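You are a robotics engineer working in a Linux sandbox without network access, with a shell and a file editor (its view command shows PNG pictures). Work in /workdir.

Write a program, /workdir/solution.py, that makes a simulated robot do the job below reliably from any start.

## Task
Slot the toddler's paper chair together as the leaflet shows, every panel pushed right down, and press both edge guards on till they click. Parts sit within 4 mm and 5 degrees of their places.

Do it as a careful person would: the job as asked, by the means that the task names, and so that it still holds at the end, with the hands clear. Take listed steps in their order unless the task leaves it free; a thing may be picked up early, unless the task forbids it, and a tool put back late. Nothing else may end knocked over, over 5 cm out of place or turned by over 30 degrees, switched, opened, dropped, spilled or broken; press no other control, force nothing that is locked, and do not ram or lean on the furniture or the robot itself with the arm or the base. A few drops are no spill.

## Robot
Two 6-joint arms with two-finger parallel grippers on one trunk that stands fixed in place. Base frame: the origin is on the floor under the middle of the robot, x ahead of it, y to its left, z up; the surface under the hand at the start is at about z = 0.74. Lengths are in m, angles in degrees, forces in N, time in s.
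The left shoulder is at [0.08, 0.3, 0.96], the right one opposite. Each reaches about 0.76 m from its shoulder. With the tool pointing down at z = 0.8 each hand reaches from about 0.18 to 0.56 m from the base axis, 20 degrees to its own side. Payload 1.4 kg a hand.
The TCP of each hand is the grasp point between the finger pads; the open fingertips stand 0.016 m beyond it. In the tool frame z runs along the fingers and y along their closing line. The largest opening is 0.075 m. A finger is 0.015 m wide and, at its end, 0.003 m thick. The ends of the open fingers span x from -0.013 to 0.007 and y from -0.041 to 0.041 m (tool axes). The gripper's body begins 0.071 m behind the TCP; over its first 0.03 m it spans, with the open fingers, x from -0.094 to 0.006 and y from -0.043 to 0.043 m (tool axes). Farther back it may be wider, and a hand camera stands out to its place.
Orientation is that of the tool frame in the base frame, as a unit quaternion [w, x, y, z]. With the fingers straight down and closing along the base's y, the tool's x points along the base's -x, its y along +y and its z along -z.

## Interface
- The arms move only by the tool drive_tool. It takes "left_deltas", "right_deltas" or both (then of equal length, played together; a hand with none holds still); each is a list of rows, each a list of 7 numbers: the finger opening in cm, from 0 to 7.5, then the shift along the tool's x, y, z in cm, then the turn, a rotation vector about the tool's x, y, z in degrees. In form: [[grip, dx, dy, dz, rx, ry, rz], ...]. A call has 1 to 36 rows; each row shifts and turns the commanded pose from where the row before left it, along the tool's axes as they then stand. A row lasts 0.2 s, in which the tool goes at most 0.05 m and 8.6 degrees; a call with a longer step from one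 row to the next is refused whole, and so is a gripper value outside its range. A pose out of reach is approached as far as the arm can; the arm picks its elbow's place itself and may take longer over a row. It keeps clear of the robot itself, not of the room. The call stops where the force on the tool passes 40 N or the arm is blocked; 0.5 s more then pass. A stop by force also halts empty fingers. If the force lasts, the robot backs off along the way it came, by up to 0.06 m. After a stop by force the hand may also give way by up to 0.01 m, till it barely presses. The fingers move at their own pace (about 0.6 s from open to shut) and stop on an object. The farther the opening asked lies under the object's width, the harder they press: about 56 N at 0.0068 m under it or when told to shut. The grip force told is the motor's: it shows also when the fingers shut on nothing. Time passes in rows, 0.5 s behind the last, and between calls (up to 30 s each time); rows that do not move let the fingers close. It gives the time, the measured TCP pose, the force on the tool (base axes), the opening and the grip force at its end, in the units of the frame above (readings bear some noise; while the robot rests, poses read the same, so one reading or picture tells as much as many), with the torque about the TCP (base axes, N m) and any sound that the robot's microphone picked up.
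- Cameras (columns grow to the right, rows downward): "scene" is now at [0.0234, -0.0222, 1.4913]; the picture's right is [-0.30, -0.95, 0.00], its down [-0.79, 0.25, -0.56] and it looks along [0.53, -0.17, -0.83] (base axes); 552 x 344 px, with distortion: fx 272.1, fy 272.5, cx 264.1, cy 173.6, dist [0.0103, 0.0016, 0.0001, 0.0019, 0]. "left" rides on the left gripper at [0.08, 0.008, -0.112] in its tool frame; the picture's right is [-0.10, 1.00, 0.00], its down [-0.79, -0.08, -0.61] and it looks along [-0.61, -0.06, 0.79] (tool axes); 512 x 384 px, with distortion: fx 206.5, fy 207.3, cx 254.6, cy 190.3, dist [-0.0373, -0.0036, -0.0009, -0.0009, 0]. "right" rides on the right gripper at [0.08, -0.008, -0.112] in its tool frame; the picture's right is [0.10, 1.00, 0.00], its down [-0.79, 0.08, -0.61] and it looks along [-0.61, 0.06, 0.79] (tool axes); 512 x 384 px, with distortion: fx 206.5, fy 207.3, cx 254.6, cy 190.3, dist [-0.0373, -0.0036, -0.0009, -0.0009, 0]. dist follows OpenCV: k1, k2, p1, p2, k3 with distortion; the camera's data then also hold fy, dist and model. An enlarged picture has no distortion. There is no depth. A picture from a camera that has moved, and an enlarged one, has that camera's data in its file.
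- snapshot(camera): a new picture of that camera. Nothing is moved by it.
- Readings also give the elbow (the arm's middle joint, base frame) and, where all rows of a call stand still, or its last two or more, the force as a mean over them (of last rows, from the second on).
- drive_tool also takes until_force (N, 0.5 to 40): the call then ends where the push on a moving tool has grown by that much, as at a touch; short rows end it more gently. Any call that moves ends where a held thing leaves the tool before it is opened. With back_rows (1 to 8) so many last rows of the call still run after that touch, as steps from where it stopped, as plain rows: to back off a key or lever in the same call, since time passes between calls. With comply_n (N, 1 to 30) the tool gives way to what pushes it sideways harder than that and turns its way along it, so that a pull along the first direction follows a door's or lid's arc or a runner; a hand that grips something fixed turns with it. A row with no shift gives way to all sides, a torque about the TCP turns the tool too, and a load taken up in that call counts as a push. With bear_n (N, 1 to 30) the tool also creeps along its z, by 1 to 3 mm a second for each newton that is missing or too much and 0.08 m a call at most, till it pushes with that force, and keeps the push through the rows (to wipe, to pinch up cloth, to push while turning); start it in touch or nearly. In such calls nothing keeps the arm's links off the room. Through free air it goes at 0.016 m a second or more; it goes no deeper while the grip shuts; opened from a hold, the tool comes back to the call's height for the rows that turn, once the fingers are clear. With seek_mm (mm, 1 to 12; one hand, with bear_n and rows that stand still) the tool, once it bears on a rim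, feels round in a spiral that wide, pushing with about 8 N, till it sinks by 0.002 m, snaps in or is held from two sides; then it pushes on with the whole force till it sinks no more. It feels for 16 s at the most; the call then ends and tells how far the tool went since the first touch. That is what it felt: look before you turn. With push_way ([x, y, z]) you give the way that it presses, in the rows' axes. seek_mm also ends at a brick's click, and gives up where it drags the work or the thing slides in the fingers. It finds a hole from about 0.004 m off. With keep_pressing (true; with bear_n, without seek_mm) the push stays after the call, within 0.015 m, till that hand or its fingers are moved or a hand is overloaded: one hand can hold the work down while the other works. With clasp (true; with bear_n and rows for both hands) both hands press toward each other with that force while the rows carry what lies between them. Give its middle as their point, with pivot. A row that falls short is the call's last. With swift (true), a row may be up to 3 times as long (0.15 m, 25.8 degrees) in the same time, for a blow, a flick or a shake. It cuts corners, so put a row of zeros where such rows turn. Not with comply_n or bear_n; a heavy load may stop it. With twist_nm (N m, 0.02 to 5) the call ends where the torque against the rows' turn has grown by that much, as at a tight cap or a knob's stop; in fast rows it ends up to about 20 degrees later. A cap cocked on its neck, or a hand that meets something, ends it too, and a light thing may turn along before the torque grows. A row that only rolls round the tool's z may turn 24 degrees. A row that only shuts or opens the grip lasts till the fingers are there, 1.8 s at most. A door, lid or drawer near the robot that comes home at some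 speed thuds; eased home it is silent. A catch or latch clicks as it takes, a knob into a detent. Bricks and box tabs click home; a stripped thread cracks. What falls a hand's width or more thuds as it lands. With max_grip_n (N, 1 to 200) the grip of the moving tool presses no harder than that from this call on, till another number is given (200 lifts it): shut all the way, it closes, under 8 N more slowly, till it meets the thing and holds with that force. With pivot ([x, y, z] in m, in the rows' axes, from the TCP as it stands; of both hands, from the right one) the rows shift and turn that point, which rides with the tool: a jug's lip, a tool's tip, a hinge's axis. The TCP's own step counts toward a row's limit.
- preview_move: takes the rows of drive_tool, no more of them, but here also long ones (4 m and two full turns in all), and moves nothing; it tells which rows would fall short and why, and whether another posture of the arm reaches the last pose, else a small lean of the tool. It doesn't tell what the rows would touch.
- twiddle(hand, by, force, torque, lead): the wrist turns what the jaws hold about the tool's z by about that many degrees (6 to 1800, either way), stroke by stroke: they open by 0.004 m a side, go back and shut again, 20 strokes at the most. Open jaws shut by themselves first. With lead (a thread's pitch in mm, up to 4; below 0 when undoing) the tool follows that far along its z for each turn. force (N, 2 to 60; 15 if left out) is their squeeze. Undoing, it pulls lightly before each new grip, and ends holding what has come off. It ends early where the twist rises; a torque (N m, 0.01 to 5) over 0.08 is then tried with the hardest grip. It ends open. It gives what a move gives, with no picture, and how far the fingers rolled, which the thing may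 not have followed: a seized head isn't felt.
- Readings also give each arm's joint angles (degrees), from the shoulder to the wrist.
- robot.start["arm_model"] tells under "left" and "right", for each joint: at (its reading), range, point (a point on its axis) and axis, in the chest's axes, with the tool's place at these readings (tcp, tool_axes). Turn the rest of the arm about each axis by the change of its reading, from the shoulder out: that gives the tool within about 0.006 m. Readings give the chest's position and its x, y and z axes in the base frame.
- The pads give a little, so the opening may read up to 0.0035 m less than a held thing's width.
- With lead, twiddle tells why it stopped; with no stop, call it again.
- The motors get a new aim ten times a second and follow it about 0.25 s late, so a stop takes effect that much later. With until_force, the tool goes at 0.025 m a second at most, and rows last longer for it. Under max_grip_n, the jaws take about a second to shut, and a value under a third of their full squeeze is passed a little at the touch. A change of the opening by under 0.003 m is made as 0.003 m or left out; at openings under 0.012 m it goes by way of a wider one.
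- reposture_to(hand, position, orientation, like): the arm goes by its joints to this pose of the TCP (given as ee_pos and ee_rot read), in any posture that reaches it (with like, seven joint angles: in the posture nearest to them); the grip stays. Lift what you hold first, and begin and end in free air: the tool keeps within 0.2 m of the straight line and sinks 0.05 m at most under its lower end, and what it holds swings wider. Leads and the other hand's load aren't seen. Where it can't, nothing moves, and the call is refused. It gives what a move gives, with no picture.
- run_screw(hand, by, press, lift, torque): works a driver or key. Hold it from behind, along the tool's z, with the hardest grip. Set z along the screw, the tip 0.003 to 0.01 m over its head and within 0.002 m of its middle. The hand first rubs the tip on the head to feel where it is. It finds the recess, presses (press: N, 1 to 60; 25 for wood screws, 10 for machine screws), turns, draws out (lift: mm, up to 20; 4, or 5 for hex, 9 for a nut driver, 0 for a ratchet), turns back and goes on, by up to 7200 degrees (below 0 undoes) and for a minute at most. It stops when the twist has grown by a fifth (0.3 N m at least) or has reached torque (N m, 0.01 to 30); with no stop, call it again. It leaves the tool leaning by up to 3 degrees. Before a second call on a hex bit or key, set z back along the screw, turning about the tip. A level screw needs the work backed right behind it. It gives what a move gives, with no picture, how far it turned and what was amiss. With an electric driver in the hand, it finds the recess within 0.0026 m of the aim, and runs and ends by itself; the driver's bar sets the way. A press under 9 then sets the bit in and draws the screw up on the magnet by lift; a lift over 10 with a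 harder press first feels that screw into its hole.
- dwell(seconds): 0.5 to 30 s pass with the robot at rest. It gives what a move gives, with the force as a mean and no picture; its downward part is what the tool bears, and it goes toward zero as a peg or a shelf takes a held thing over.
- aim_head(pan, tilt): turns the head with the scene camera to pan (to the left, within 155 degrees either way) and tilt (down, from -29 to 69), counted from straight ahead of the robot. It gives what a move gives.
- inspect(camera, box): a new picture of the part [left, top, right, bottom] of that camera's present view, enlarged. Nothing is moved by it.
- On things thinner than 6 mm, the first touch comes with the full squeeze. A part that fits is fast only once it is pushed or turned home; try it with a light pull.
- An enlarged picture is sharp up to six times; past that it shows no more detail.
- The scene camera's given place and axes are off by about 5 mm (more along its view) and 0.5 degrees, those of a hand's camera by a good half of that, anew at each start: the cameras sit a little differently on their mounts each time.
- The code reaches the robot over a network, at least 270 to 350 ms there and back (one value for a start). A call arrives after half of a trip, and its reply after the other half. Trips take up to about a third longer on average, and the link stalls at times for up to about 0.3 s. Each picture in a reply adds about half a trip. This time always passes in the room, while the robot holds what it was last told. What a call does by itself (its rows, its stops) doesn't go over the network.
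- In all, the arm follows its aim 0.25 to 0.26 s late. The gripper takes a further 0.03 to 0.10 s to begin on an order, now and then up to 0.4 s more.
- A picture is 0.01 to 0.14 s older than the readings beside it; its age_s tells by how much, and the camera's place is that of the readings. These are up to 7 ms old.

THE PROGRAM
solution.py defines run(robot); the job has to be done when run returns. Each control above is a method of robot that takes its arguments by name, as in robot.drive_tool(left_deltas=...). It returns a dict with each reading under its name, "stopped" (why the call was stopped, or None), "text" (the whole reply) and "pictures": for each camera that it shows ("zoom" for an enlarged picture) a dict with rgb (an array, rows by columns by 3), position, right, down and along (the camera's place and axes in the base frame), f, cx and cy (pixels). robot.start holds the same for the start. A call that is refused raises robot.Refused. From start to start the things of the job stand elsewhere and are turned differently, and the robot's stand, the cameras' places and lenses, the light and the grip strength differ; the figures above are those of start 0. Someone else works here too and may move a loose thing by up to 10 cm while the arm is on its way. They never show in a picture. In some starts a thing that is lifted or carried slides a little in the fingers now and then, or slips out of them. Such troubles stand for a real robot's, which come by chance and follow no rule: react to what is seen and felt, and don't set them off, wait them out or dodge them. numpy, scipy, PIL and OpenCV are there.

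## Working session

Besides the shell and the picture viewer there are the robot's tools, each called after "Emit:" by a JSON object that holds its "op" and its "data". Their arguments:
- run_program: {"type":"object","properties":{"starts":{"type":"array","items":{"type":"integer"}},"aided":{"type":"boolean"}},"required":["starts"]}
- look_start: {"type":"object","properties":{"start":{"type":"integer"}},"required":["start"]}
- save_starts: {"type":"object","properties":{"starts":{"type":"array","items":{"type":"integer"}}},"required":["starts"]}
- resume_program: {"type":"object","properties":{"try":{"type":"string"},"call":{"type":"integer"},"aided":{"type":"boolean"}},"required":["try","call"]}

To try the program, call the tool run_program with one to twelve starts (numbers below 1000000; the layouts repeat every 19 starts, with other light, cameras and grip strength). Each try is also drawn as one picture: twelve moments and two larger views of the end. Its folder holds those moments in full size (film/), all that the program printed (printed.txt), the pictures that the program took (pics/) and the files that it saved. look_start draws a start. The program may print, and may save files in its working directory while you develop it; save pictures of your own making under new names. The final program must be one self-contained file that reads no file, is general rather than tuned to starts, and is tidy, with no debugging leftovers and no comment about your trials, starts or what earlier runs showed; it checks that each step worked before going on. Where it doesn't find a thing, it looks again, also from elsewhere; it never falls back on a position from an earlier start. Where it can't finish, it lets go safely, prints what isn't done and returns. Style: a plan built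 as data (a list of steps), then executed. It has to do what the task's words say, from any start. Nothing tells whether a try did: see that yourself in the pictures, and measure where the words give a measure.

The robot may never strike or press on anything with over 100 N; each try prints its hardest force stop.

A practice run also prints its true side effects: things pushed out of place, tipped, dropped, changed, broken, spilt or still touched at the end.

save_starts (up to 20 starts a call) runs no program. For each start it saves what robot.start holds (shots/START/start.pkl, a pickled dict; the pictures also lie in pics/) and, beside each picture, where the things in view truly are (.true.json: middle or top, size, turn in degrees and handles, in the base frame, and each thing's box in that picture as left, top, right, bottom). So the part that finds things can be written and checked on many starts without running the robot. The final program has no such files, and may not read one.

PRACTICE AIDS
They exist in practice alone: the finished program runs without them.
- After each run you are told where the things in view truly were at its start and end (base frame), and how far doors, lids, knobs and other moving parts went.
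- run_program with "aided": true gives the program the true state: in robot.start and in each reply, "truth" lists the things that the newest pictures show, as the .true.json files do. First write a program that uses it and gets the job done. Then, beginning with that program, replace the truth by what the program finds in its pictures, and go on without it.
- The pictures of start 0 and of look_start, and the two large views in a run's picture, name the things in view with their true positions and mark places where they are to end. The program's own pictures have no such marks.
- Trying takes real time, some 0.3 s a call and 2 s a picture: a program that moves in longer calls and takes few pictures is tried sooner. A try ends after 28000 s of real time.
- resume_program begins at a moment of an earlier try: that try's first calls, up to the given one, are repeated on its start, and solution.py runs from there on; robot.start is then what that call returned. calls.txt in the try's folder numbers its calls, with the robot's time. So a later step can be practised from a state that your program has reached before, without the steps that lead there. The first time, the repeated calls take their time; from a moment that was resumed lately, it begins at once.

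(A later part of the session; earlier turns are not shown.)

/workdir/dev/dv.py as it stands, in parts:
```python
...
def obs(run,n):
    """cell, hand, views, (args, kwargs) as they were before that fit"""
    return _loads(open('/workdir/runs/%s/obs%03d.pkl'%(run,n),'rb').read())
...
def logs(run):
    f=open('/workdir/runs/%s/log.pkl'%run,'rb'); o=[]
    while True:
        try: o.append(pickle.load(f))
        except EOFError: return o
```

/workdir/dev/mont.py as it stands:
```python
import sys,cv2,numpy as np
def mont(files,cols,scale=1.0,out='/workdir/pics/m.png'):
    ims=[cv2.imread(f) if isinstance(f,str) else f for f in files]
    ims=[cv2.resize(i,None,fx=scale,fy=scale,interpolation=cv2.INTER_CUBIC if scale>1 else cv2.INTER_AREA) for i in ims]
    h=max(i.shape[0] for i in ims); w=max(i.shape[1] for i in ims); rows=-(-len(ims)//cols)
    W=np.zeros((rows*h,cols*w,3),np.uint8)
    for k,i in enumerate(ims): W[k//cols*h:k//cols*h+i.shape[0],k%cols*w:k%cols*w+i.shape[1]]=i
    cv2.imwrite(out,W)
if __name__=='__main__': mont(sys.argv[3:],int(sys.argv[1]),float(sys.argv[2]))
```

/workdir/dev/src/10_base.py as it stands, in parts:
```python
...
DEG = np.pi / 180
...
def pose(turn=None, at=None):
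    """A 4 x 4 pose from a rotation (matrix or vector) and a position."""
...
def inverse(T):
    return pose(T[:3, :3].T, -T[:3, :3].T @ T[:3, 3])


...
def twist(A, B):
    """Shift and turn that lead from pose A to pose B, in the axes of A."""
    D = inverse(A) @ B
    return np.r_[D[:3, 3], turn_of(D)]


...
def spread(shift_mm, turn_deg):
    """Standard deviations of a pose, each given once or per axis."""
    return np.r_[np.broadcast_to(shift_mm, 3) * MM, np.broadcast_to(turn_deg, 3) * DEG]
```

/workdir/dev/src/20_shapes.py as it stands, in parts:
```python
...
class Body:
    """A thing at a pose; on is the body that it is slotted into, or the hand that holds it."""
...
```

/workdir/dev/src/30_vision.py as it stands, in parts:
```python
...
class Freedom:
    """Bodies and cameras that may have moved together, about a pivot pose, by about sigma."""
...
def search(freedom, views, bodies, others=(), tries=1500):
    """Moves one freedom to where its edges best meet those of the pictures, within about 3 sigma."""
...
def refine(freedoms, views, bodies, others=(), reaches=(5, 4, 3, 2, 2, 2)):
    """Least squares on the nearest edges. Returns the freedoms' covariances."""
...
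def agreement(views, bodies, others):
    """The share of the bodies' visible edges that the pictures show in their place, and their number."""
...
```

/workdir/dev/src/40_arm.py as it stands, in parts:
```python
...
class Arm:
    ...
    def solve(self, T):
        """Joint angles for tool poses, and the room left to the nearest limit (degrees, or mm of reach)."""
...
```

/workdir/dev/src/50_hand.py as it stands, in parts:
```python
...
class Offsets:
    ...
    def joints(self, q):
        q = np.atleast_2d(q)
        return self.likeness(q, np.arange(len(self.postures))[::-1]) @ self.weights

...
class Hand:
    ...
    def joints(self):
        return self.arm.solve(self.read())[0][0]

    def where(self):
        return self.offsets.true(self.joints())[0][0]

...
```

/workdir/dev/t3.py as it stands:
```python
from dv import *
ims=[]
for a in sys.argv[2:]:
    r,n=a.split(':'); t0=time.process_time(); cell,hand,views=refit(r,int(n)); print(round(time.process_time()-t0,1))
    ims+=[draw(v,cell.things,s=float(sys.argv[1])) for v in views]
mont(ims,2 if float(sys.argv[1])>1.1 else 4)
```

View /workdir/runs/010_start8/film.png

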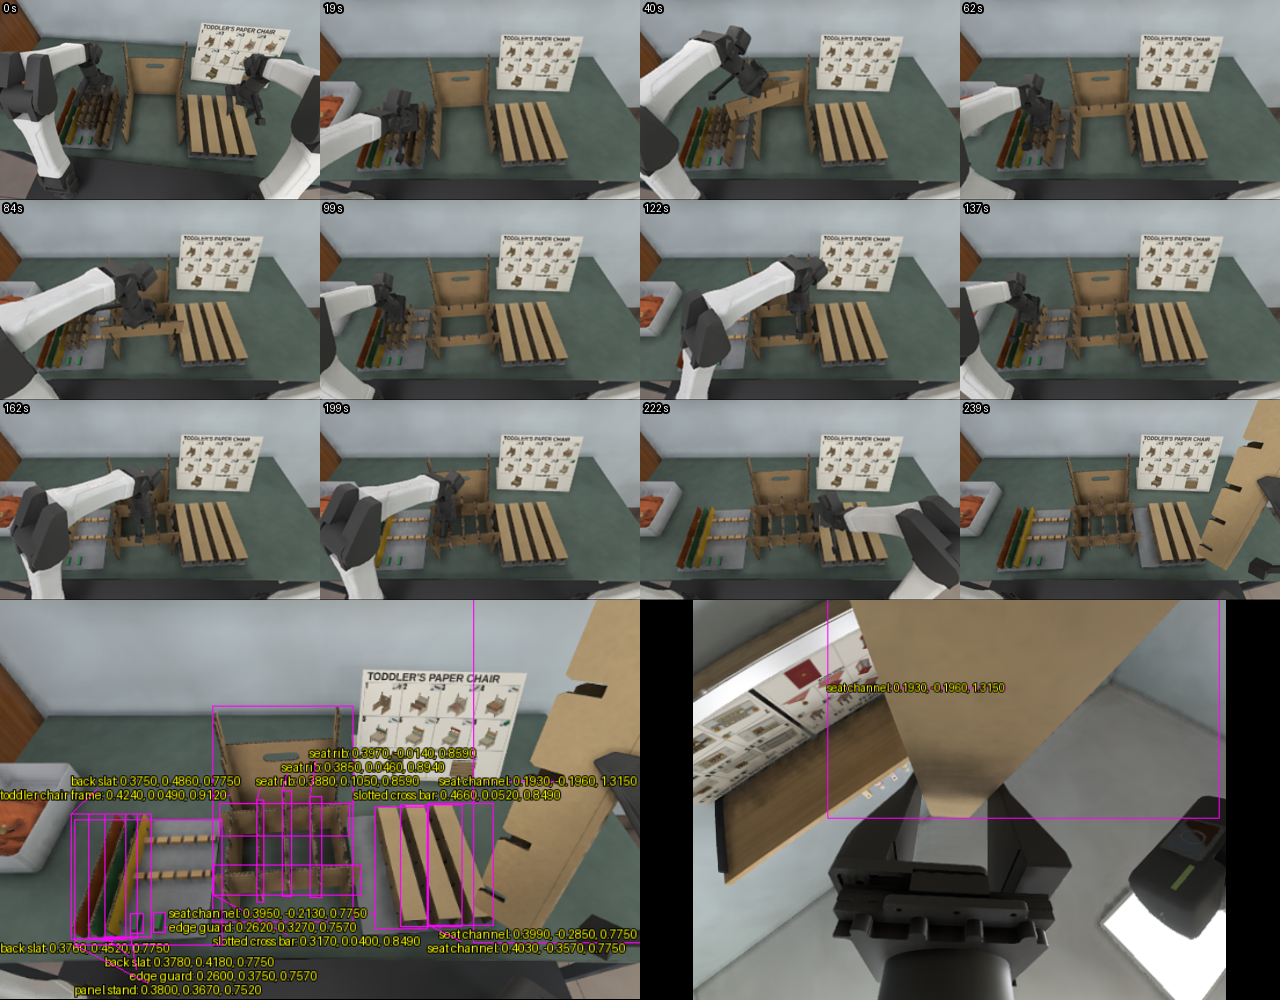

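```bash
cd /workdir/runs; cat 010_start8/printed.txt; cat 010_start8/notes.txt | cut -c1-200
```

```text
frame [0.4209 0.0486 0.74  ] 4.4 fix 0.2 -1.5 -3.2 -0.1 -0.1 0.1
   guard 0.67 [0.257 0.373 0.757] -178 [ 0. -0.  1.]
   guard 0.49 [0.259 0.325 0.757] -177 [ 0. -0.  1.]
rear bar
   lowered None [ 0.5 -0.1  0.9  0.3 -0.4 -0.2] [-0.3, 0.8, 1.5]
   seated [-1.   0.2  0.5 -0.8  0.   0.1]
front bar
   lowered None [ 1.3 -0.5  1.   0.3 -0.5 -0. ] [-0.7, -1.5, 3.7]
   seated [ 0.8  1.3  0.5 -0.7 -0.2 -0.2]
right rib
   lowered None [ 0.8 -1.1  1.4 -0.3 -0.2  0.1] [-0.3, -0.5, 2.3]
   seated [ 0.7  0.1 -0.1  0.1  0.7  0.1]
middle rib
   lowered stopped in row 5 (left hand): the force on the tool changed by as much as was asked; the commanded pose now lies on the row's line, as far along as the tool got [-2.4  0.7 36.3 -0.3 -0.1 -0.3] [-0.6, 0.1, -0.2]
   seated [ 0.5  1.1  0.3  0.2  0.  -0.1]
left rib
   lowered None [ 1.2 -0.9  0.8 -0.1 -0.4  0.2] [-2.2, 0.1, 2.3]
   seated [ 1.4 -1.2 -0.9 -0.1  0.3  0.2]
channel
^^^^^^^^^^^^^^^
  File "solution.py", line 1116, in close_in
    views = cell.observe(hand, points(), loose, detail())
  File "solution.py", line 1539, in _observe
    return _observe0(s, hand, *a, **k)
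  File "solution.py", line 962, in observe
    raise Trouble(f"the {hand.side} hand's camera does not show what it should")
<run_path>.Trouble: the right hand's camera does not show what it should

   T ss bar [-107   -2  109] 0.0 0;   T ss bar [ 42   0 109] 0.0 0;   T at rib [-32  58 119] 91.0 0;   T at rib [-39   0 154] 90.0 0;   T at rib [-31 -61 119] 90.0 0;
== checkpoint begin call 6 clock 4.7 07:25:00
obs 11 l hand 0.3 1.3 2.8 -1.3 -0.8 1.0 | hold  | all 0.79/1143 0.85/1354 part 0.00/0 0.00/0 | fr -0.3 -0.0
obs 14 l hand -3.2 -1.0 -2.3 -0.3 -0.2 0.0 | hold  | all 0.75/971 0.83/669 part 0.84/80 0.88/154 | fr 0.1 -0.0 
obs 17 l hand 0.5 -0.9 0.1 0.1 -0.1 0.1 | hold  | all 0.75/892 0.83/603 part 0.80/81 0.93/134 | fr -0.0 -0.0
obs 26 l hand -4.3 -1.3 5.1 -0.2 0.9 -0.1 | hold -1.0 -0.7 1.6 -0.2 0.1 0.2 | all 0.83/447 0.90/922 part 0.67/42 0.94/165 | fr 0.1 0.1 -
obs 31 l hand -1.6 -1.0 1.1 0.2 0.0 0.3 | hold -0.3 0.4 -0.2 -0.1 -0.1 0.1 | all 0.77/379 0.90/911 part 0.59/44 0.93/166 | fr 0.0 -0.0 
obs 37 l hand 1.1 0.7 -1.6 -0.4 0.1 0.0 | hold  | all 0.80/332 0.90/935 part 0.88/72 0.95/164 | fr 0.7 0.1 -
== checkpoint 0 call 37 clock 56.4 07:27:25
obs 40 l hand -0.2 -1.3 0.8 0.2 -0.1 0.1 | hold  | all 0.79/929 0.85/874 part 0.86/81 0.90/158 | fr 0.0 -0.1 
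obs 43 l hand 0.2 0.1 0.4 -0.0 0.0 -0.0 | hold  | all 0.77/844 0.85/835 part 0.85/81 0.92/141 | fr -0.0 -0.0
obs 50 l hand -3.1 0.2 1.7 -0.2 0.3 0.0 | hold 0.9 0.1 1.5 -0.2 0.2 0.4 | all 0.81/472 0.86/521 part 0.76/45 0.89/144 | fr 0.1 0.2 -
obs 53 l hand -0.9 -0.6 0.8 0.2 0.1 0.2 | hold 0.2 0.1 -0.3 -0.2 -0.0 -0.1 | all 0.80/411 0.88/474 part 0.69/45 0.87/138 | fr -0.1 0.1 
obs 60 l hand -0.4 0.2 -0.1 -0.1 0.1 -0.3 | hold  | all 0.77/415 0.87/646 part 0.73/74 0.88/147 | fr 0.3 -0.4 
== checkpoint 1 call 60 clock 92.5 07:29:32
obs 63 l hand 0.8 1.6 0.4 -0.2 0.1 -0.4 | hold  | all 0.77/725 0.87/668 part 0.61/117 0.89/147 | fr -0.2 -0.2
obs 67 l hand -0.3 0.2 0.2 0.0 -0.0 0.0 | hold  | all 0.78/665 0.87/616 part 0.60/97 0.90/127 | fr -0.0 -0.0
obs 73 l hand 1.0 -0.9 3.8 -0.8 -0.3 0.2 | hold 0.3 1.2 1.2 0.2 0.9 0.0 | all 0.82/885 0.91/516 part 0.69/61 0.67/3 | fr 0.2 0.3 -
obs 77 l hand 0.9 -1.4 0.1 0.0 -0.0 0.2 | hold 0.0 -0.1 0.4 -0.0 -0.0 0.0 | all 0.81/818 0.91/487 part 0.70/61 0.67/3 | fr 0.1 0.1 -
obs 83 l hand -1.2 1.1 0.5 -0.2 -0.0 -0.2 | hold  | all 0.76/808 0.78/442 part 0.69/106 0.58/19 | fr -0.0 0.1 
== checkpoint 2 call 83 clock 129.3 07:31:34
obs 86 l hand 0.5 -0.7 0.4 0.1 0.1 0.1 | hold  | all 0.81/645 0.83/627 part 0.71/89 0.91/150 | fr -0.2 -0.4
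obs 90 l hand -0.2 0.1 0.3 0.0 -0.0 -0.0 | hold  | all 0.79/624 0.82/578 part 0.65/101 0.89/129 | fr 0.0 -0.0 
obs 96 l hand -0.1 0.1 -0.5 0.1 -0.1 -0.2 | hold 3.0 0.8 1.1 0.4 2.0 0.2 | all 0.80/1044 0.83/932 part 0.70/67 0.89/9 | fr 0.4 0.2 -
obs 103 l hand 0.5 -0.6 -0.0 0.0 -0.0 0.1 | hold 0.6 0.0 0.6 0.0 0.2 -0.1 | all 0.78/980 0.81/845 part 0.69/67 0.64/11 | fr -0.0 -0.0
call 105 drive_tool ["stopped in row 5 (left hand): the force on the tool changed by as much as was asked; the commanded pose now lies on the row's line, as far along as the tool got"]
obs 109 l hand 0.4 -0.4 -0.0 0.1 0.0 0.1 | hold  | all 0.76/1059 0.78/841 part 0.58/72 0.63/27 | fr 1.4 -0.5 
== checkpoint 3 call 109 clock 164.8 07:33:25
obs 112 l hand 0.5 0.6 0.1 0.0 0.1 -0.1 | hold  | all 0.82/559 0.83/525 part 0.62/104 0.92/155 | fr -0.2 -0.4
obs 115 l hand -0.2 0.4 0.5 0.1 -0.1 -0.0 | hold  | all 0.82/531 0.82/494 part 0.63/104 0.90/142 | fr -0.0 -0.0
obs 123 l hand 0.2 -0.3 -0.2 0.1 -0.1 0.0 | hold -0.0 0.7 2.3 0.1 0.5 0.1 | all 0.70/1130 0.80/1070 part 0.66/68 0.96/27 | fr 0.3 0.2 -
obs 130 l hand -0.8 1.2 0.3 -0.1 0.0 -0.2 | hold 0.5 -0.1 -0.1 -0.0 0.1 0.1 | all 0.68/1085 0.78/1009 part 0.64/70 1.00/23 | fr 0.0 -0.1 
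obs 136 l hand -0.1 -0.3 0.7 0.0 -0.0 -0.0 | hold  | all 0.66/977 0.81/1018 part 0.79/77 0.73/45 | fr -0.0 0.1 
== checkpoint 4 call 136 clock 202.1 07:35:39
obs 140 r hand -3.4 4.0 -2.3 -1.3 -3.1 0.8 | hold  | all 0.67/1067 0.82/980 part 0.00/0 0.00/0 | fr 0.4 -0.3 
obs 143 r hand 0.9 0.2 -9.4 -0.1 -0.5 0.1 | hold  | all 0.74/488 0.80/766 part 1.00/50 0.88/74 | fr -0.1 0.0 
obs 147 r hand 0.7 -0.3 -0.1 -0.1 0.1 0.0 | hold  | all 0.85/348 0.80/759 part 1.00/52 0.87/71 | fr 0.0 0.0 0
obs 156 r hand 0.0 0.0 0.0 0.0 0.0 0.0 | hold 0.0 0.0 0.0 0.0 0.0 0.0 | all 0.00/0 0.80/2000 part 1.00/38 0.21/89 | fr -0.1 0.9 
```

```bash
cd /workdir/dev; cat > /tmp/a.py <<'E'
from dv import *
L=logs('010_start8')
cell,hand,views,_=obs('010_start8',156)
for n,name,k,r,c in L:
    if 146<=n<=157:
        print(n,name,len(k.get('right_deltas',[])),{a:b for a,b in k.items() if 'deltas' not in a},r['stopped'],np.round(r['right_ee_pos'],3),np.round(r['right_joint angles']),r['right_opening'], (hand.arm.solve(c[1])[0][0]/DEG).round(), c[1][:3,3])
print(hand.hold)
E
python3 /tmp/a.py 2>&1 || PYTHONPATH=. python3 /tmp/a.py
```

```text
Traceback (most recent call last):
  File "/tmp/a.py", line 1, in <module>
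    from dv import *
ModuleNotFoundError: No module named 'dv'Traceback (most recent call last):
  File "/tmp/a.py", line 1, in <module>
    from dv import *
  File "/workdir/dev/dv.py", line 2, in <module>
    import numpy as np,cv2
ModuleNotFoundError: No module named 'cv2'
```

```bash
cd /workdir/dev; echo $PYTHONPATH; which python3; cp /tmp/a.py a.py; python3 a.py
```

```text
/bin/python3Traceback (most recent call last):
  File "/workdir/dev/a.py", line 6, in <module>
    print(n,name,len(k.get('right_deltas',[])),{a:b for a,b in k.items() if 'deltas' not in a},r['stopped'],np.round(r['right_ee_pos'],3),np.round(r['right_joint angles']),r['right_opening'], (hand.arm.solve(c[1])[0][0]/DEG).round(), c[1][:3,3])
                                                                                                                     ~^^^^^^^^^^^^^^^^
KeyError: 'right_ee_pos'
```

```bash
cd /workdir/dev; sed -i 's/if 146<=n<=157:/if 146<=n<=157 and "right_ee_pos" in r:/' a.py; python3 a.py
```

```text
148 drive_tool 1 {} None [ 0.41  -0.146  0.83 ] [ 28.  16.   0. 128.   2. 106.  19.] 0.0661 [ 28.  15. 129.   2. 106.  19.] [ 0.411 -0.148  0.831]
149 drive_tool 2 {'until_force': 14} None [ 0.409 -0.144  0.791] [ 29.  22.   0. 131.  -7. 106.  19.] 0.0661 [ 29.  22. 131.  -7. 106.  19.] [ 0.409 -0.146  0.79 ]
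150 drive_tool 1 {} None [ 0.408 -0.145  0.79 ] [ 29.  22.   0. 132.  -7. 106.  20.] 0.0661 [ 28.  22. 132.  -8. 106.  19.] [ 0.408 -0.148  0.79 ]
151 drive_tool 1 {'max_grip_n': 30} None [ 0.408 -0.145  0.789] [ 29.  22.   0. 132.  -8. 106.  19.] 0.0466 [ 28.  22. 132.  -8. 106.  19.] [ 0.408 -0.148  0.79 ]
152 drive_tool 4 {} None [ 0.407 -0.143  0.886] [ 29.   9.   0. 122.  17. 106.  20.] 0.0464 [ 29.   8. 121.  17. 106.  19.] [ 0.409 -0.145  0.892]
153 drive_tool 36 {} None [ 0.198 -0.204  1.318] [ 51. -65.   0. 115.  19. 108.   8.] 0.0464 [ 35.  59.  22.  78.  57. -53.] [0.462 0.061 0.965]
154 drive_tool 8 {} None [ 0.198 -0.204  1.318] [ 52. -65.   0. 115.  19. 109.   8.] 0.0464 [ 35.  59.  22.  78.  57. -53.] [0.462 0.061 0.965]
[[-0.766  0.    -0.642  0.029]
 [ 0.     1.     0.     0.   ]
 [ 0.642  0.    -0.766  0.013]
 [ 0.     0.     0.     1.   ]]
```

```bash
cd /workdir/dev; cat > a.py <<'E'
from dv import *
L=logs('010_start8')
cell,hand,views,_=obs('010_start8',156)
for n,name,k,r,c in L:
    if n in(153,154): print(r['text'][:900]); print(np.round(k['right_deltas'],1)[-8:])
    if n==152: T=c[1]
    if n==153:
        for row in k['right_deltas']:
            T=T@pose(np.radians(row[4:]),np.array(row[1:4])/100); print(T[:3,3],(hand.arm.solve(T)[0][0]/DEG).round())
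print(hand.arm.limits/DEG)
E
python3 a.py
```

```text
clock: 235.4
left_ee_pos: [0.199, 0.6013, 1.0112]
left_ee_rot: [0.108, -0.536, 0.834, 0.073]
left_contact_force: [0.0, -0.3, -0.3]
left_torque: [0.01, -0.01, 0.01]
left_opening: 0.0171
left_gripper_force: 0.2
left_joint angles: [-65.1, 9.2, 0.0, 86.8, 69.1, 90.3, 0.3]
left_elbow: [0.0861, 0.3559, 1.2208]
right_ee_pos: [0.198, -0.2035, 1.3175]
right_ee_rot: [0.754, -0.086, 0.568, 0.32]
right_contact_force: [-0.9, 0.2, -0.5]
right_torque: [-0.05, -0.02, -0.02]
right_opening: 0.0464
right_gripper_force: 29.5
right_joint angles: [50.7, -65.3, 0.0, 115.0, 19.4, 107.9, 7.7]
right_elbow: [-0.0791, -0.47, 1.0702]
right hand out of reach, approached as far as the arm can: row 19 (row 19: the arm can't take that pose from this posture; short by 0.019 m and 2.0 degrees)
right joints allow a turn about the tool's z of: [0.0, 0.0]
chest position: [0.0001, -0.0, 0.9599]
chest axes: [[1.0, 0.0, 0.0], [
[[ 0.   3.1 -1.8  1.2  4.9  5.3 -3.2]
 [ 0.   3.  -1.5  1.2  4.6  5.3 -3.5]
 [ 0.   2.9 -1.3  1.1  4.3  5.3 -3.9]
 [ 0.   0.7  3.2 -2.1 -3.1  3.5 -1. ]
 [ 0.  -0.1  1.2 -0.3 -2.   2.9 -4.5]
 [ 0.  -0.5 -0.5  1.2 -0.9  3.1 -7.2]
 [ 0.  -0.5 -0.7  1.3 -1.5  2.9 -7.2]
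 [ 0.  -0.5 -0.9  1.3 -2.   2.7 -7.1]]
[ 0.408 -0.158  0.891] [ 27.   7. 122.  18. 106.  22.]
[ 0.403 -0.185  0.89 ] [ 23.   5. 124.  20. 105.  26.]
[ 0.396 -0.21   0.888] [ 19.   3. 126.  21. 105.  30.]
[ 0.391 -0.228  0.889] [ 15.   1. 128.  23. 104.  34.]
[ 0.408 -0.207  0.923] [ 17.  -2. 125.  21. 102.  35.]
[ 0.408 -0.194  0.965] [ 19.  -9. 124.  21. 102.  32.]
[ 0.403 -0.183  1.008] [ 21. -15. 124.  22. 102.  30.]
[ 0.391 -0.175  1.051] [ 23. -22. 123.  22. 101.  27.]
[ 0.374 -0.17   1.092] [ 25. -29. 123.  22. 101.  24.]
[ 0.353 -0.168  1.132] [ 27. -36. 122.  22. 101.  21.]
[ 0.328 -0.17   1.169] [ 29. -43. 122.  22. 101.  19.]
[ 0.299 -0.177  1.204] [ 32. -50. 121.  23. 101.  16.]
[ 0.267 -0.188  1.234] [ 34. -57. 121.  23. 101.  13.]
[ 0.234 -0.204  1.26 ] [ 36. -64. 121.  23. 101.  10.]
[ 0.199 -0.224  1.282] [-142.  -41.  123.  205.   79. -173.]
[ 0.165 -0.248  1.297] [-139.  -33.  124.  204.   79. -175.]
[ 0.149 -0.256  1.31 ] [-139.  -30.  123.  205.   80. -176.]
[ 0.176 -0.222  1.321] [-141.  -37.  119.  212.   83. -170.]
[ 0.206 -0.189  1.327] [ 37. -61. 113.  19.  94.  16.]
[ 0.24  -0.159  1.326] [ 35. -53. 110.  17.  91.  21.]
[ 0.276 -0.131  1.32 ] [ 33. -44. 108.  15.  88.  26.]
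[ 0.312 -0.107  1.309] [ 31. -36. 106.  13.  86.  31.]
[ 0.349 -0.086  1.293] [ 29. -28. 103.  11.  83.  36.]
[ 0.386 -0.069  1.273] [ 27. -20. 101.   9.  80.  41.]
[ 0.421 -0.055  1.249] [ 25. -13.  99.   7.  78.  46.]
[ 0.429 -0.046  1.208] [27. -9. 99. 11. 80. 43.]
[ 0.43  -0.038  1.166] [29. -6. 99. 16. 83. 40.]
[ 0.427 -0.034  1.127] [31. -4. 99. 20. 85. 37.]
[ 0.42  -0.032  1.089] [33. -1. 99. 25. 87. 35.]
[ 0.411 -0.032  1.055] [34.  2. 99. 29. 90. 32.]
[ 0.399 -0.035  1.024] [36.  4. 99. 33. 92. 29.]
[ 0.374 -0.013  1.046] [39.  5. 93. 40. 90. 31.]
[ 0.371 -0.003  1.053] [40.  7. 88. 44. 87. 27.]
[ 0.383 -0.002  1.045] [39. 12. 83. 47. 84. 19.]
[ 0.395 -0.001  1.036] [38. 17. 77. 50. 82. 10.]
[ 0.409 -0.001  1.026] [36. 22. 72. 54. 79.  2.]
clock: 236.4
left_ee_pos: [0.199, 0.6012, 1.0113]
left_ee_rot: [0.108, -0.536, 0.834, 0.073]
left_contact_force: [0.3, -0.6, -1.0]
left_torque: [0.01, 0.0, 0.03]
left_opening: 0.0171
left_gripper_force: 0.0
left_joint angles: [-65.1, 9.2, 0.0, 86.8, 69.1, 90.3, 0.3]
left_elbow: [0.0861, 0.3559, 1.2208]
right_ee_pos: [0.1975, -0.2035, 1.3183]
right_ee_rot: [0.75, -0.079, 0.569, 0.327]
right_contact_force: [0.6, -0.5, -0.5]
right_torque: [0.01, 0.02, -0.02]
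right_opening: 0.0464
right_gripper_force: 30.7
right_joint angles: [51.8, -65.3, 0.0, 114.9, 19.3, 109.1, 8.5]
right_elbow: [-0.076, -0.4728, 1.07]
right hand out of reach, approached as far as the arm can: row 1 (row 1: the arm can't take that pose from this posture; short by 0.017 m and 7.0 degrees)
right joints allow a turn about the tool's z of: [0.0, 0.0]
chest position: [0.0001, -0.0, 0.9599]
chest axes: [[1.0, 0.0, 0.0], [0.0, 1
[[ 0.  -0.3 -1.1  1.3 -2.4  2.3 -7.1]
 [ 0.  -0.2 -1.3  1.4 -2.8  1.8 -7.1]
 [ 0.   0.  -1.4  1.4 -3.2  1.2 -7.1]
 [ 0.  -0.6 -0.3  0.7 -4.1 -0.3 -6.5]
 [ 0.  -1.4  0.9 -0.1 -4.8 -1.8 -6. ]
 [ 0.  -1.3  1.   0.  -4.6 -2.3 -5.9]
 [ 0.  -0.4 -1.   2.7 -0.9 -0.3 -6.3]
 [ 0.   0.2 -0.9  2.   0.4  0.5 -3.3]]
[[-148.  173.]
 [ -88.  118.]
 [   2.  175.]
 [ -88.   88.]
 [   2.  178.]
 [-118.  118.]]
```

```bash
cd /workdir/dev; cat ../runs/010_start11/notes.txt | cut -c1-170; python3 t3.py 1 010_start11:11 010_start11:14; cat t2.py t5.py
```

```text
== checkpoint begin call 6 clock 4.7 07:24:59
obs 11 l hand -0.3 2.2 2.2 1.3 5.5 -1.5 | hold  | all 0.79/1146 0.82/1394 part 0.00/0 0.00/0 | fr 0.0 -0.1 
obs 14 l hand 0.0 0.0 0.0 0.0 0.0 0.0 | hold  | all 0.39/849 0.78/553 part 0.50/80 0.91/112 | fr 0.4 -0.0 
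010_start11 11 -0.3 2.2 2.2 1.3 5.5 -1.5 [array([   0.79, 1146.  ]), array([   0.82, 1394.  ])]
0.9
the left hand's camera does not show what it should
010_start11 14 0.0 0.0 0.0 0.0 0.0 0.0 [array([  0.39, 849.  ]), array([  0.78, 553.  ])]
0.6
from sim import *
import io,contextlib
for n in map(int,sys.argv[1:]):
    cell=new(n); out=[]
    chans=sorted([b for b in cell.things if b.shape is CHANNEL],key=lambda b:-b.T[1,3])
    plan=[(cell.named(n),in_chair(x,0,109,90)) for n,x in(('rear bar',BAR_X[1]),('front bar',BAR_X[0]))]
    plan+=[(cell.named(n),in_chair(-33.5,y,119)) for n,y in zip(('right rib','middle rib','left rib'),RIB_Y)]
    plan+=[(b,in_chair(x,0,133.5,90)) for b,x in zip(chans,CHANNEL_X[::-1])]
    for k,(part,place) in enumerate(plan):
        t0=time.process_time(); c0=cell.robot.clock
        try:
            if k==5: cell.left.travel(PARKED)
            e,g,w=plan_top_grip(cell,part,place)
            with contextlib.redirect_stdout(io.StringIO()): slot_in(cell,part,place)
            out.append('%.0f(%.0f,%.0f) %.0fs/%.1f'%(e,g[0,3]/MM,np.arcsin(g[0,2])/DEG,cell.robot.clock-c0,time.process_time()-t0))
        except Trouble as t:
            out.append(str(t)); part.T=cell.frame.T@place; part.on=cell.frame; cell.left.load=cell.right.load=None
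    print(n,' | '.join(out))
from sim import *
import io,contextlib
def prefill(cell):
    chans=sorted([b for b in cell.things if b.shape is CHANNEL],key=lambda b:-b.T[1,3])
    plan=[(cell.named(n),in_chair(x,0,109,90)) for n,x in(('rear bar',BAR_X[1]),('front bar',BAR_X[0]))]
    plan+=[(cell.named(n),in_chair(-33.5,y,119)) for n,y in zip(('right rib','middle rib','left rib'),RIB_Y)]
    plan+=[(b,in_chair(x,0,133.5,90)) for b,x in zip(chans,CHANNEL_X[::-1])]
    for p,T in plan: p.T=cell.frame.T@T; p.on=cell.frame
for n in map(int,sys.argv[2:]):
    cell=new(n); prefill(cell); print('layout',n); t0=time.process_time()
    for name,x,f in zip(('green','yellow','red'),SLAT_X,SLAT_FOOT):
        s=cell.named(name+' slat'); P=in_chair(x,0,f+10,-90)
        if 's' in sys.argv[1]:
            try:
                with contextlib.redirect_stdout(io.StringIO()) as o: slot_slat(cell,s,P)
            except Trouble as t: print(t); cell.left.load=cell.right.load=None
            print(o.getvalue().split('\n')[0],round(time.process_time()-t0))
        s.T=cell.frame.T@P; s.on=cell.frame
    if 'g' in sys.argv[1]:
      for g,y in zip([b for b in cell.things if b.shape is GUARD],(120,-120)):
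        try:
            with contextlib.redirect_stdout(io.StringIO()) as o: put_guard_on(cell,g,in_chair(131.5,y,338.5))
        except Trouble as t: print(t); cell.left.load=cell.right.load=None
        g.T=cell.frame.T@in_chair(131.5,y,338.5); g.on=cell.frame
        print('\n'.join(l for l in o.getvalue().split('\n') if 'move' in l),round(time.process_time()-t0))
```

View /workdir/pics/m.png

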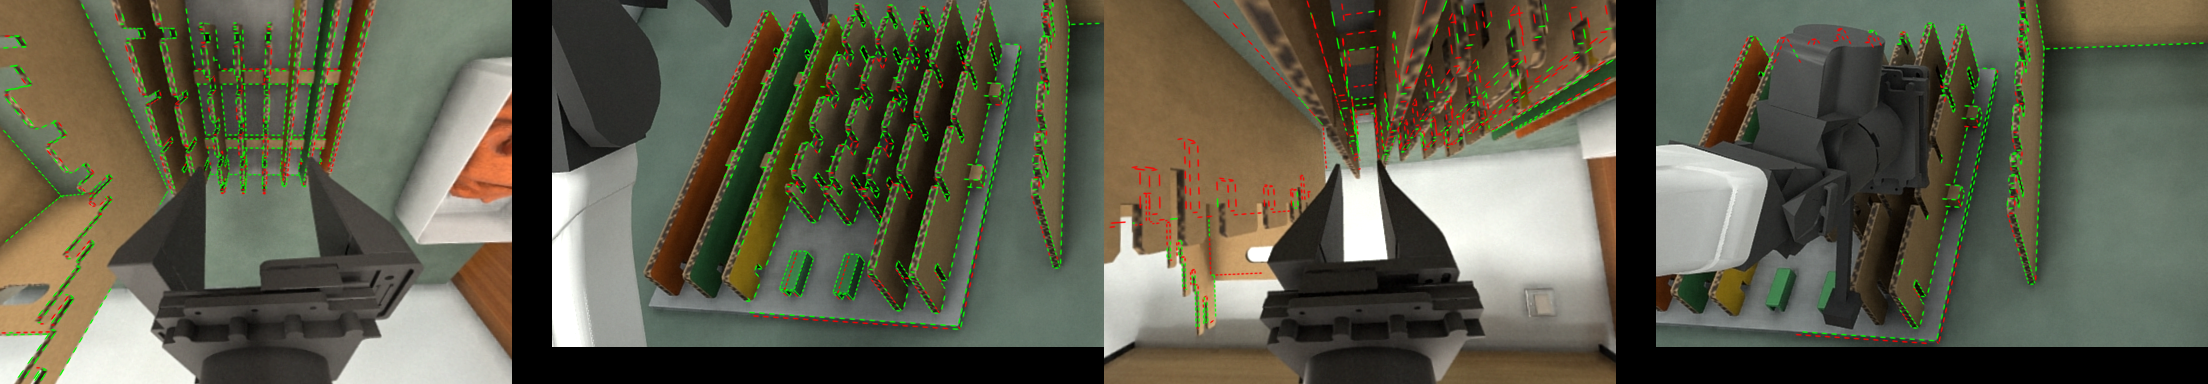

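```bash
cd /workdir/dev; cat > a.py <<'E'
from dv import *
for s,tries in ((spread(4,1.2),1500),(spread(4,1.2),6000),(spread(8,2),1500),(spread(8,2),6000),(spread(8,2.5),12000)):
    cell,hand,views,_=obs('010_start11',14); near=views[:-1]; st=cell.things; t0=time.process_time()
    tool=Body('tool',None,hand.where()); T0=tool.T
    w=Freedom([tool,*near,*(v.covers[0] for v in near)],tool.T,s)
    search(w,near,st,[],tries); a=tw(twist(T0,tool.T)); refine([w],near,st)
    print(a,'|',tw(twist(T0,tool.T)),agreement(near,st,st),time.process_time()-t0)
print(hand.joints()/DEG,hand.offsets.postures/DEG, hand.offsets.joints(hand.joints())/DEG)
E
python3 a.py
```

```text
3.8 2.3 2.3 -1.4 1.4 -0.2 | 3.7 2.2 2.2 -1.3 1.5 -0.1 (np.float64(0.38516746411483255), 836) 0.336985882
3.9 2.4 -0.8 -1.1 1.6 -0.4 | 3.6 2.2 -0.3 -1.2 1.8 -0.4 (np.float64(0.3923766816143498), 892) 0.5282060529999999
14.7 9.1 15.1 -0.3 0.9 0.0 | 14.6 9.4 15.4 -0.2 1.0 0.3 (np.float64(0.7762326169405815), 791) 0.28699511200000005
14.4 9.3 15.2 -0.2 1.1 0.3 | 14.6 9.4 15.4 -0.1 1.0 0.3 (np.float64(0.7762326169405815), 791) 0.4356704069999997
14.5 9.3 15.0 -0.2 1.1 0.2 | 14.6 9.4 15.4 -0.1 1.0 0.3 (np.float64(0.7762326169405815), 791) 0.7894638729999999
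[ 20.117  -5.274 148.613 -16.82  103.02    9.408] [[-3.275 37.219 56.773 80.953 90.065 -3.048]] [[-0.693  3.112 -3.263  4.36  -0.942  0.598]]
```

```bash
cd /workdir/dev; cat calib.py | head -60; cat > a.py <<'E'
from dv import *
for run in ('010_start8','010_start14'):
    f=sorted(glob.glob('/workdir/runs/%s/obs*.pkl'%run))[-1]; cell,*_=obs(run,int(f[-7:-4]))
    for h in cell.hands:
        print(run,h.side,tw(twist(np.eye(4),h.offsets.tool)))
        last=None
        for q,T,s,_ in h.offsets.seen:
            if last is not None and abs(q-last).max()<.15: continue
            last=q; d=h.arm.solve(T@inverse(h.offsets.tool))[0][0]-q
            print((q/DEG).round().astype(int),(d/DEG).round(1),(s[:3]*1e3).round(1))
E
python3 a.py
```

```text
from geo import *
def samples(o,step=4,trim=4.0):
    S=[]
    area=np.sum(o[:,0]*np.roll(o[:,1],-1)-o[:,1]*np.roll(o[:,0],-1))
    for i in range(len(o)):
        a,b=o[i],o[(i+1)%len(o)]; L=np.linalg.norm(b-a)
        if L<5: continue
        tr=min(trim,L/2-0.5); n=max(1,int((L-2*tr)/step))
        for s in (tr+(np.arange(n)+.5)/n*(L-2*tr))/L: S.append((i,s))
    return np.array(S),np.sign(area)
def pts(o,S):
    i=S[:,0].astype(int); a=o[i]; b=o[(i+1)%len(o)]; t=(b-a)/np.linalg.norm(b-a,axis=1)[:,None]
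    return a+(b-a)*S[:,1:2],t
def fit(kind,views,free,p0,wins=(10,6,4,3,3),nposes=None):
    """views: (pic, T plate->world [a,b in plane], pose idx)"""
    p=dict(p0); npz=max(v[2] for v in views)+1; d=np.zeros((npz,6))
    S,sg=samples(outline(kind,p))
    def world(v,dd,ab):
        T=v[1]@T_(rv(dd[3:]),dd[:3]); return np.c_[ab/1000,np.zeros(len(ab))]@T[:3,:3].T+T[:3,3]
    for k,v in enumerate(views):
        im=cv2.GaussianBlur(np.log(v[0]['rgb'].astype('f')+10),(0,0),1.2); g=np.sqrt((cv2.Sobel(im,5,1,0)**2+cv2.Sobel(im,5,0,1)**2).sum(2)); 
        views[k]=v+(im,)
    for it,w in enumerate(wins):
        obs=[]
        for v in views:
            ab,t=pts(outline(kind,p),S); n=np.c_[t[:,1],-t[:,0]]*sg
            x=proj(v[0],world(v,d[v[2]],ab)); tx=proj(v[0],world(v,d[v[2]],ab+t))-x; nx=proj(v[0],world(v,d[v[2]],ab+n))-x
            tx/=np.linalg.norm(tx,axis=1)[:,None]; N=np.c_[tx[:,1],-tx[:,0]]; N*=np.sign((N*nx).sum(1))[:,None]
            r=np.arange(-w-2,w+2.01,.25); G=x[:,None,None]+N[:,None,None]*r[None,:,None,None]+tx[:,None,None]*np.arange(-2,3)[None,None,:,None]
            G=G.astype('f').reshape(len(x),-1,2); pr=cv2.remap(v[3],G[...,0],G[...,1],cv2.INTER_CUBIC).reshape(len(x),len(r),5,3).mean(2)
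            g=np.linalg.norm(np.gradient(pr,axis=1),axis=2)[:,8:-8]*4; r=r[8:-8]
            pk=(g[:,1:-1]>g[:,:-2])&(g[:,1:-1]>=g[:,2:])&(g[:,1:-1]>np.maximum(0.03,0.55*g.max(1,keepdims=True)))
            j=pk.argmax(1)+1; ok=pk.any(1)&(x>4).all(1)&(x<[508,380]).all(1)
            ins=pr[np.arange(len(x)),j]; ok&=(ins[:,0]-ins[:,2]>0.3)&(ins[:,0]>4.2)
            obs.append((ok,x+N*r[j][:,None],N))
        fr=free if it>0 else []
        def res(z):
            q=dict(p); q.update(zip(fr,z[npz*6:])); ab,_=pts(outline(kind,q),S); o=[]
            for v,(ok,m,N) in zip(views,obs): o.append(((proj(v[0],world(v,z[v[2]*6:v[2]*6+6],ab))-m)*N).sum(1)[ok])
            return np.concatenate(o+[(z[:npz*6].reshape(-1,6)/[.02,.02,.02,.1,.1,.1]).ravel(),(z[npz*6:]-[p0[k] for k in fr])/20])
        z=least_squares(res,np.r_[d.ravel(),[p[k] for k in fr]],loss='cauchy',f_scale=max(.4,w/5),x_scale=np.r_[np.full(npz*6,1e-3),np.ones(len(fr))]).x
        d=z[:npz*6].reshape(-1,6); p.update(zip(fr,z[npz*6:]))
    print(kind,'med res',np.median(np.abs(res(z))).round(2),{k:round(float(p[k]),1) for k in free})
    ims=[]
    for v in views:
        im=cv2.resize(v[0]['rgb'][...,::-1],None,fx=2,fy=2); x=proj(v[0],world(v,d[v[2]],outline(kind,p)))*2+.5
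        cv2.polylines(im,[(x*16).astype(np.int32)],True,(0,0,255),1,cv2.LINE_AA,4); ims.append(im)
    return p,ims,[v[1]@T_(rv(d[v[2]][3:]),d[v[2]][:3]) for v in views]
def shift(pic,T,du,dv):
    z=(T[:3,3]-pic['position'])@pic['along']; T=T.copy(); T[:3,3]+=(du*pic['right']+dv*pic['down'])*z/pic['f']; return T
if __name__=='__main__':
    allims=[]
    for kind,pre,free,h,init in(('bar','bar',['bar_b','bar_t','bar_w','bar_tw','pitch'],45,{}),('rib','rib',['rib_b','rib_w','rib_nd','rib_nw','rib_ww','rib_no','cp'],35,{}),('slat','lat',['sl_d','sl_w'],26,{'sl_d':14})):
        V=[]
        for s in('_rz','_rz1','_rz2'):
            p=load('007_start8/'+pre+s); T=pose(p['state'],'left')@T_(np.array([[-1,0,0],[0,0,-1],[0,-1,0]]).T,[0.03*(kind=='bar'),-0.003,h/1000-0.008])
            if s=='_rz': T0=shift(p,T,-22,7)
            V.append((p,T0,0))
        _,_,Ts=fit(kind,V[:1],[],dict(P0,**init),wins=(12,8,6,4))
        V=[(v[0],Ts[0],0) for v in V]
010_start8 left -0.6 -0.9 1.3 -0.2 -0.0 0.0
[-10  21  82  77  90 -10] [ 0.2 -1.1  1.7 -1.6  0.9 -0.8] [0.3 0.3 0.3]
[ 13  -9 139  18  98  13] [ 0.7 -1.1  0.8 -0.7  1.4 -0.3] [0.2 0.2 0.3]
[ 22  32  58  73  58 -58] [ 1.2 -0.5  1.1 -1.8  2.1  0.3] [0.3 0.3 0.4]
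[ 21  31  78  55  57 -59] [ 1.4 -0.7  1.2 -1.8  2.2  0.1] [0.2 0.2 0.3]
[  3   5 120  41  90   7] [ 0.7 -1.1  1.4 -1.5  1.1 -0.5] [0.2 0.2 0.3]
[ 41  13  82  75  78 -42] [ 1.5  0.   0.6 -1.6  2.2  0.4] [0.4 0.3 0.5]
[ 41  12 101  57  78 -43] [ 1.8  0.1  0.4 -1.5  2.3  0.5] [0.3 0.3 0.6]
[ -4  11 119  31  89   0] [ 0.5 -1.1  1.5 -1.5  1.3 -0.3] [0.2 0.2 0.3]
[ 47  34  57  77 104  51] [ 1.1 -0.2  1.  -1.3  2.2  0.1] [0.2 0.2 0.3]
[ 46  33  71  64 103  50] [ 1.1 -0.   0.8 -1.2  2.2  0.1] [0.2 0.2 0.3]
[ -9  16 112  38  87  -6] [ 0.5 -1.   1.5 -1.6  1.2 -0.5] [0.2 0.2 0.3]
[39 25 69 75 99 44] [ 1.1 -0.4  1.1 -1.4  2.1  0.2] [0.2 0.2 0.2]
[-14  21 105  45  87 -10] [ 0.3 -0.9  1.6 -1.6  1.1 -0.5] [0.2 0.3 0.4]
[31 20 78 74 94 36] [ 1.1 -0.7  1.5 -1.7  1.9 -0. ] [0.2 0.2 0.2]
[31 22 89 63 94 36] [ 0.9 -0.6  1.5 -1.9  1.8 -0.1] [0.1 0.1 0.2]
010_start8 right 0.9 -0.3 -1.4 -0.1 -0.2 0.0
[23 31 68 82 90 23] [ 0.3 -2.   2.4 -3.6  0.   1. ] [0.3 0.2 0.3]
[ 30  11 128   8 106  20] [ 0.7 -3.1  2.3 -2.4  0.4  1.2] [0.2 0.2 0.3]
010_start14 left -0.7 1.1 -4.0 0.0 -0.1 0.1
[-4 41 51 87 90 -4] [ 0.4  0.3 -0.3  0.3  0.5 -2.4] [0.3 0.2 0.3]
[-22  20 115  18  75 -25] [ 0.5  0.1  0.6 -0.4  0.2 -2.3] [0.2 0.2 0.3]
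[43  9 88 53 97 14] [ 0.7  0.   0.8 -0.   1.3 -2.4] [0.3 0.3 0.4]
[-18  14 123  10  75 -20] [ 0.1  0.1  0.9 -0.9  0.1 -2.2] [0.2 0.2 0.3]
[43  8 77 60 97 14] [ 1.  -0.2  1.2 -0.2  1.6 -2.3] [0.4 0.4 0.4]
010_start14 right -0.8 0.2 1.5 -0.1 -0.0 0.1
[ 16  17 148 -76  46  91] [ 1.4 -0.3 -0.1  0.6  3.   1.7] [0.6 0.4 0.3]
[ 22  23 137 -71  50  89] [ 1.2 -0.  -0.3  0.7  2.8  1.6] [0.4 0.4 0.3]
[ 37  36 110 -55 127  89] [ 0.9  0.6 -0.6  0.1  2.7  1.2] [1.2 0.6 0.6]
[ 41  39 117 -65 131  88] [ 0.9  0.4 -0.1 -0.5  2.6  1.4] [0.9 0.5 0.6]
[ 14   1 142 -53  41  88] [ 1.1 -0.2 -0.1  0.4  2.5  1.8] [0.6 0.5 0.4]
[ 22  10 132 -51  50  88] [ 1.3  0.1 -0.3  0.6  2.9  1.6] [0.5 0.4 0.3]
[ 36  32 101 -42 126  89] [ 0.8  0.1  0.6 -1.2  2.   1.5] [0.9 0.4 0.5]
```

```bash
cd /workdir/dev; ls ../runs/010_start6/pics | head -20; cat ../runs/010_start6/printed.txt | tail -5; cat t4.py t7.py t1.py | head -70; python3 mont.py 2 1.5 $(ls ../runs/010_start6/pics/*.png | tail -5 | head -4)
```

```text
000_left.json
000_left.png
000_right.json
000_right.png
000_scene.json
000_scene.png
003_scene.json
003_scene.png
004_zoom.json
004_zoom.png
005_zoom.json
005_zoom.png
006_zoom.json
006_zoom.png
007_scene.json
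007_scene.png
  File "solution.py", line 1018, in find_channels
    raise Trouble("a channel is not found")
<run_path>.Trouble: a channel is not found


from dv import *
cell,hand,views=refit('009_start8',9)
ims=[]
def rect(v,T,xs,ys,z,s=2):
    gx,gy=np.meshgrid(np.arange(xs[1],xs[0],-1/s),np.arange(ys[1],ys[0],-1/s),indexing='ij')
    px=v.project(apply(T,np.stack([gx,gy,np.full_like(gx,z)],-1)*MM)).astype('f4')
    im=cv2.remap(np.clip(v.rgb[...,::-1]*1.4,0,255).astype('u1'),px,None,cv2.INTER_CUBIC)
    for x in range(xs[0],xs[1],20): cv2.putText(im,str(x),(0,int((xs[1]-x)*s)+4),0,.4,(0,255,255)); cv2.line(im,(30,int((xs[1]-x)*s)),(45,int((xs[1]-x)*s)),(0,255,255))
    for y in range(ys[0],ys[1],40): cv2.putText(im,str(y),(int((ys[1]-y)*s),12),0,.4,(0,255,255)); cv2.line(im,(int((ys[1]-y)*s),0),(int((ys[1]-y)*s),25),(0,255,255))
    return im
ims=[rect(v,cell.stand.T,(-160,160),(-160,160),25) for v in views]
p=load('008_start4/stand'); ims.append(cv2.resize(p['rgb'][230:340,130:300,::-1],None,fx=3.7,fy=3.7,interpolation=cv2.INTER_CUBIC))
p=load('008_start16/stand'); ims.append(cv2.resize(p['rgb'][200:340,130:320,::-1],None,fx=3.3,fy=3.3,interpolation=cv2.INTER_CUBIC))
mont(ims,2)
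from sim import *
cell=new(6); slat=cell.named('green slat')
for roll in (0,180):
  second=pose(-X*110*DEG)@pose(Z*roll*DEG)
  obstacles, (grips, costs) = cell.fixtures(slat), top_grips(SLAT)
  taking = cell.left.ease((slat.T @ grips, KINDS[SLAT].opening, obstacles), (raised(slat.T @ grips, 0.1), 0.006, []))
  balls, taker = hand_balls(KINDS[SLAT].opening), [Body("hand", shape, backed(second, gap)) for shape in (hand_shape(0.075), CAMERA_BOOM) for gap in (0, 0.06)]
  c=clearance(carried(grips, balls), balls[:, 3], taker) / MM
  print([(round(g[0,3]*1e3),round(np.arcsin(g[0,2])/DEG),round(t),round(k)) for g,t,k in zip(grips,taking,c) if t>8 and k>25])
cell=new(11); g=[b for b in cell.things if b.shape is GUARD][0]; grips,w=guard_grips(); print(g.T[:3,3])
for k in (7,9,11,12,13,14): why(cell.left,clear_of(.749,g.T@grips[k])[0],.037,cell.fixtures(g))
from dv import *
def ev(T,ts,dy=0):
    t=min(ts,key=lambda t:np.linalg.norm(T[:2,3]-t['centre'][:2])); return (np.round((T[:3,3]-t['centre'])*1e3).astype(int).tolist(),int((heading(T)/DEG-t['yaw']-dy+90)%180-90))
ims=[]
plain=np.array([(x,y,26.5) for x in np.linspace(-135,135,10) for y in (-15,0,15)])*MM
for s in (1,4,5,9,16):
    p=load(f'008_start{s}/wide'); v=View(p,camT(p)); g=lambda n:[t for t in p['truth'] if n in t['name']]
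    z=load(f'008_start{s}/board'); vz=View(z,camT(z))
    fr=Body('frame',FRAME,tpose(g('frame')[0],90,.74)); t0=time.process_time()
    ch=Body('c',CHANNEL,shift([0,0,.7755])); c=sweep(v,[ch],np.arange(.26,.68,.008),np.arange(-.7,fr.T[1,3]-.1,.005),np.arange(-36,37,3)*DEG,[fr],count=8,plain=plain)
    print(s,round(time.process_time()-t0,1)); B=[]
    for T in c[:6]:
        b=Body('c',CHANNEL,T); f=Freedom([b],T@shift([0,0,.0265]),spread([6,5,3],[5,.5,2])); e0=ev(T,g('channel'))
        search(f,[vz],[b],[fr],tries=600); refine([f],[vz],[b],[fr]); a=agreement([vz],b,[fr]); print('  ',e0,ev(b.T,g('channel')),round(np.arcsin(b.T[2,1])/DEG),np.round(a,2)); B.append(b)
    ims.append(draw(vz,B[:4],[fr],s=1.4))
mont(ims,2)
```

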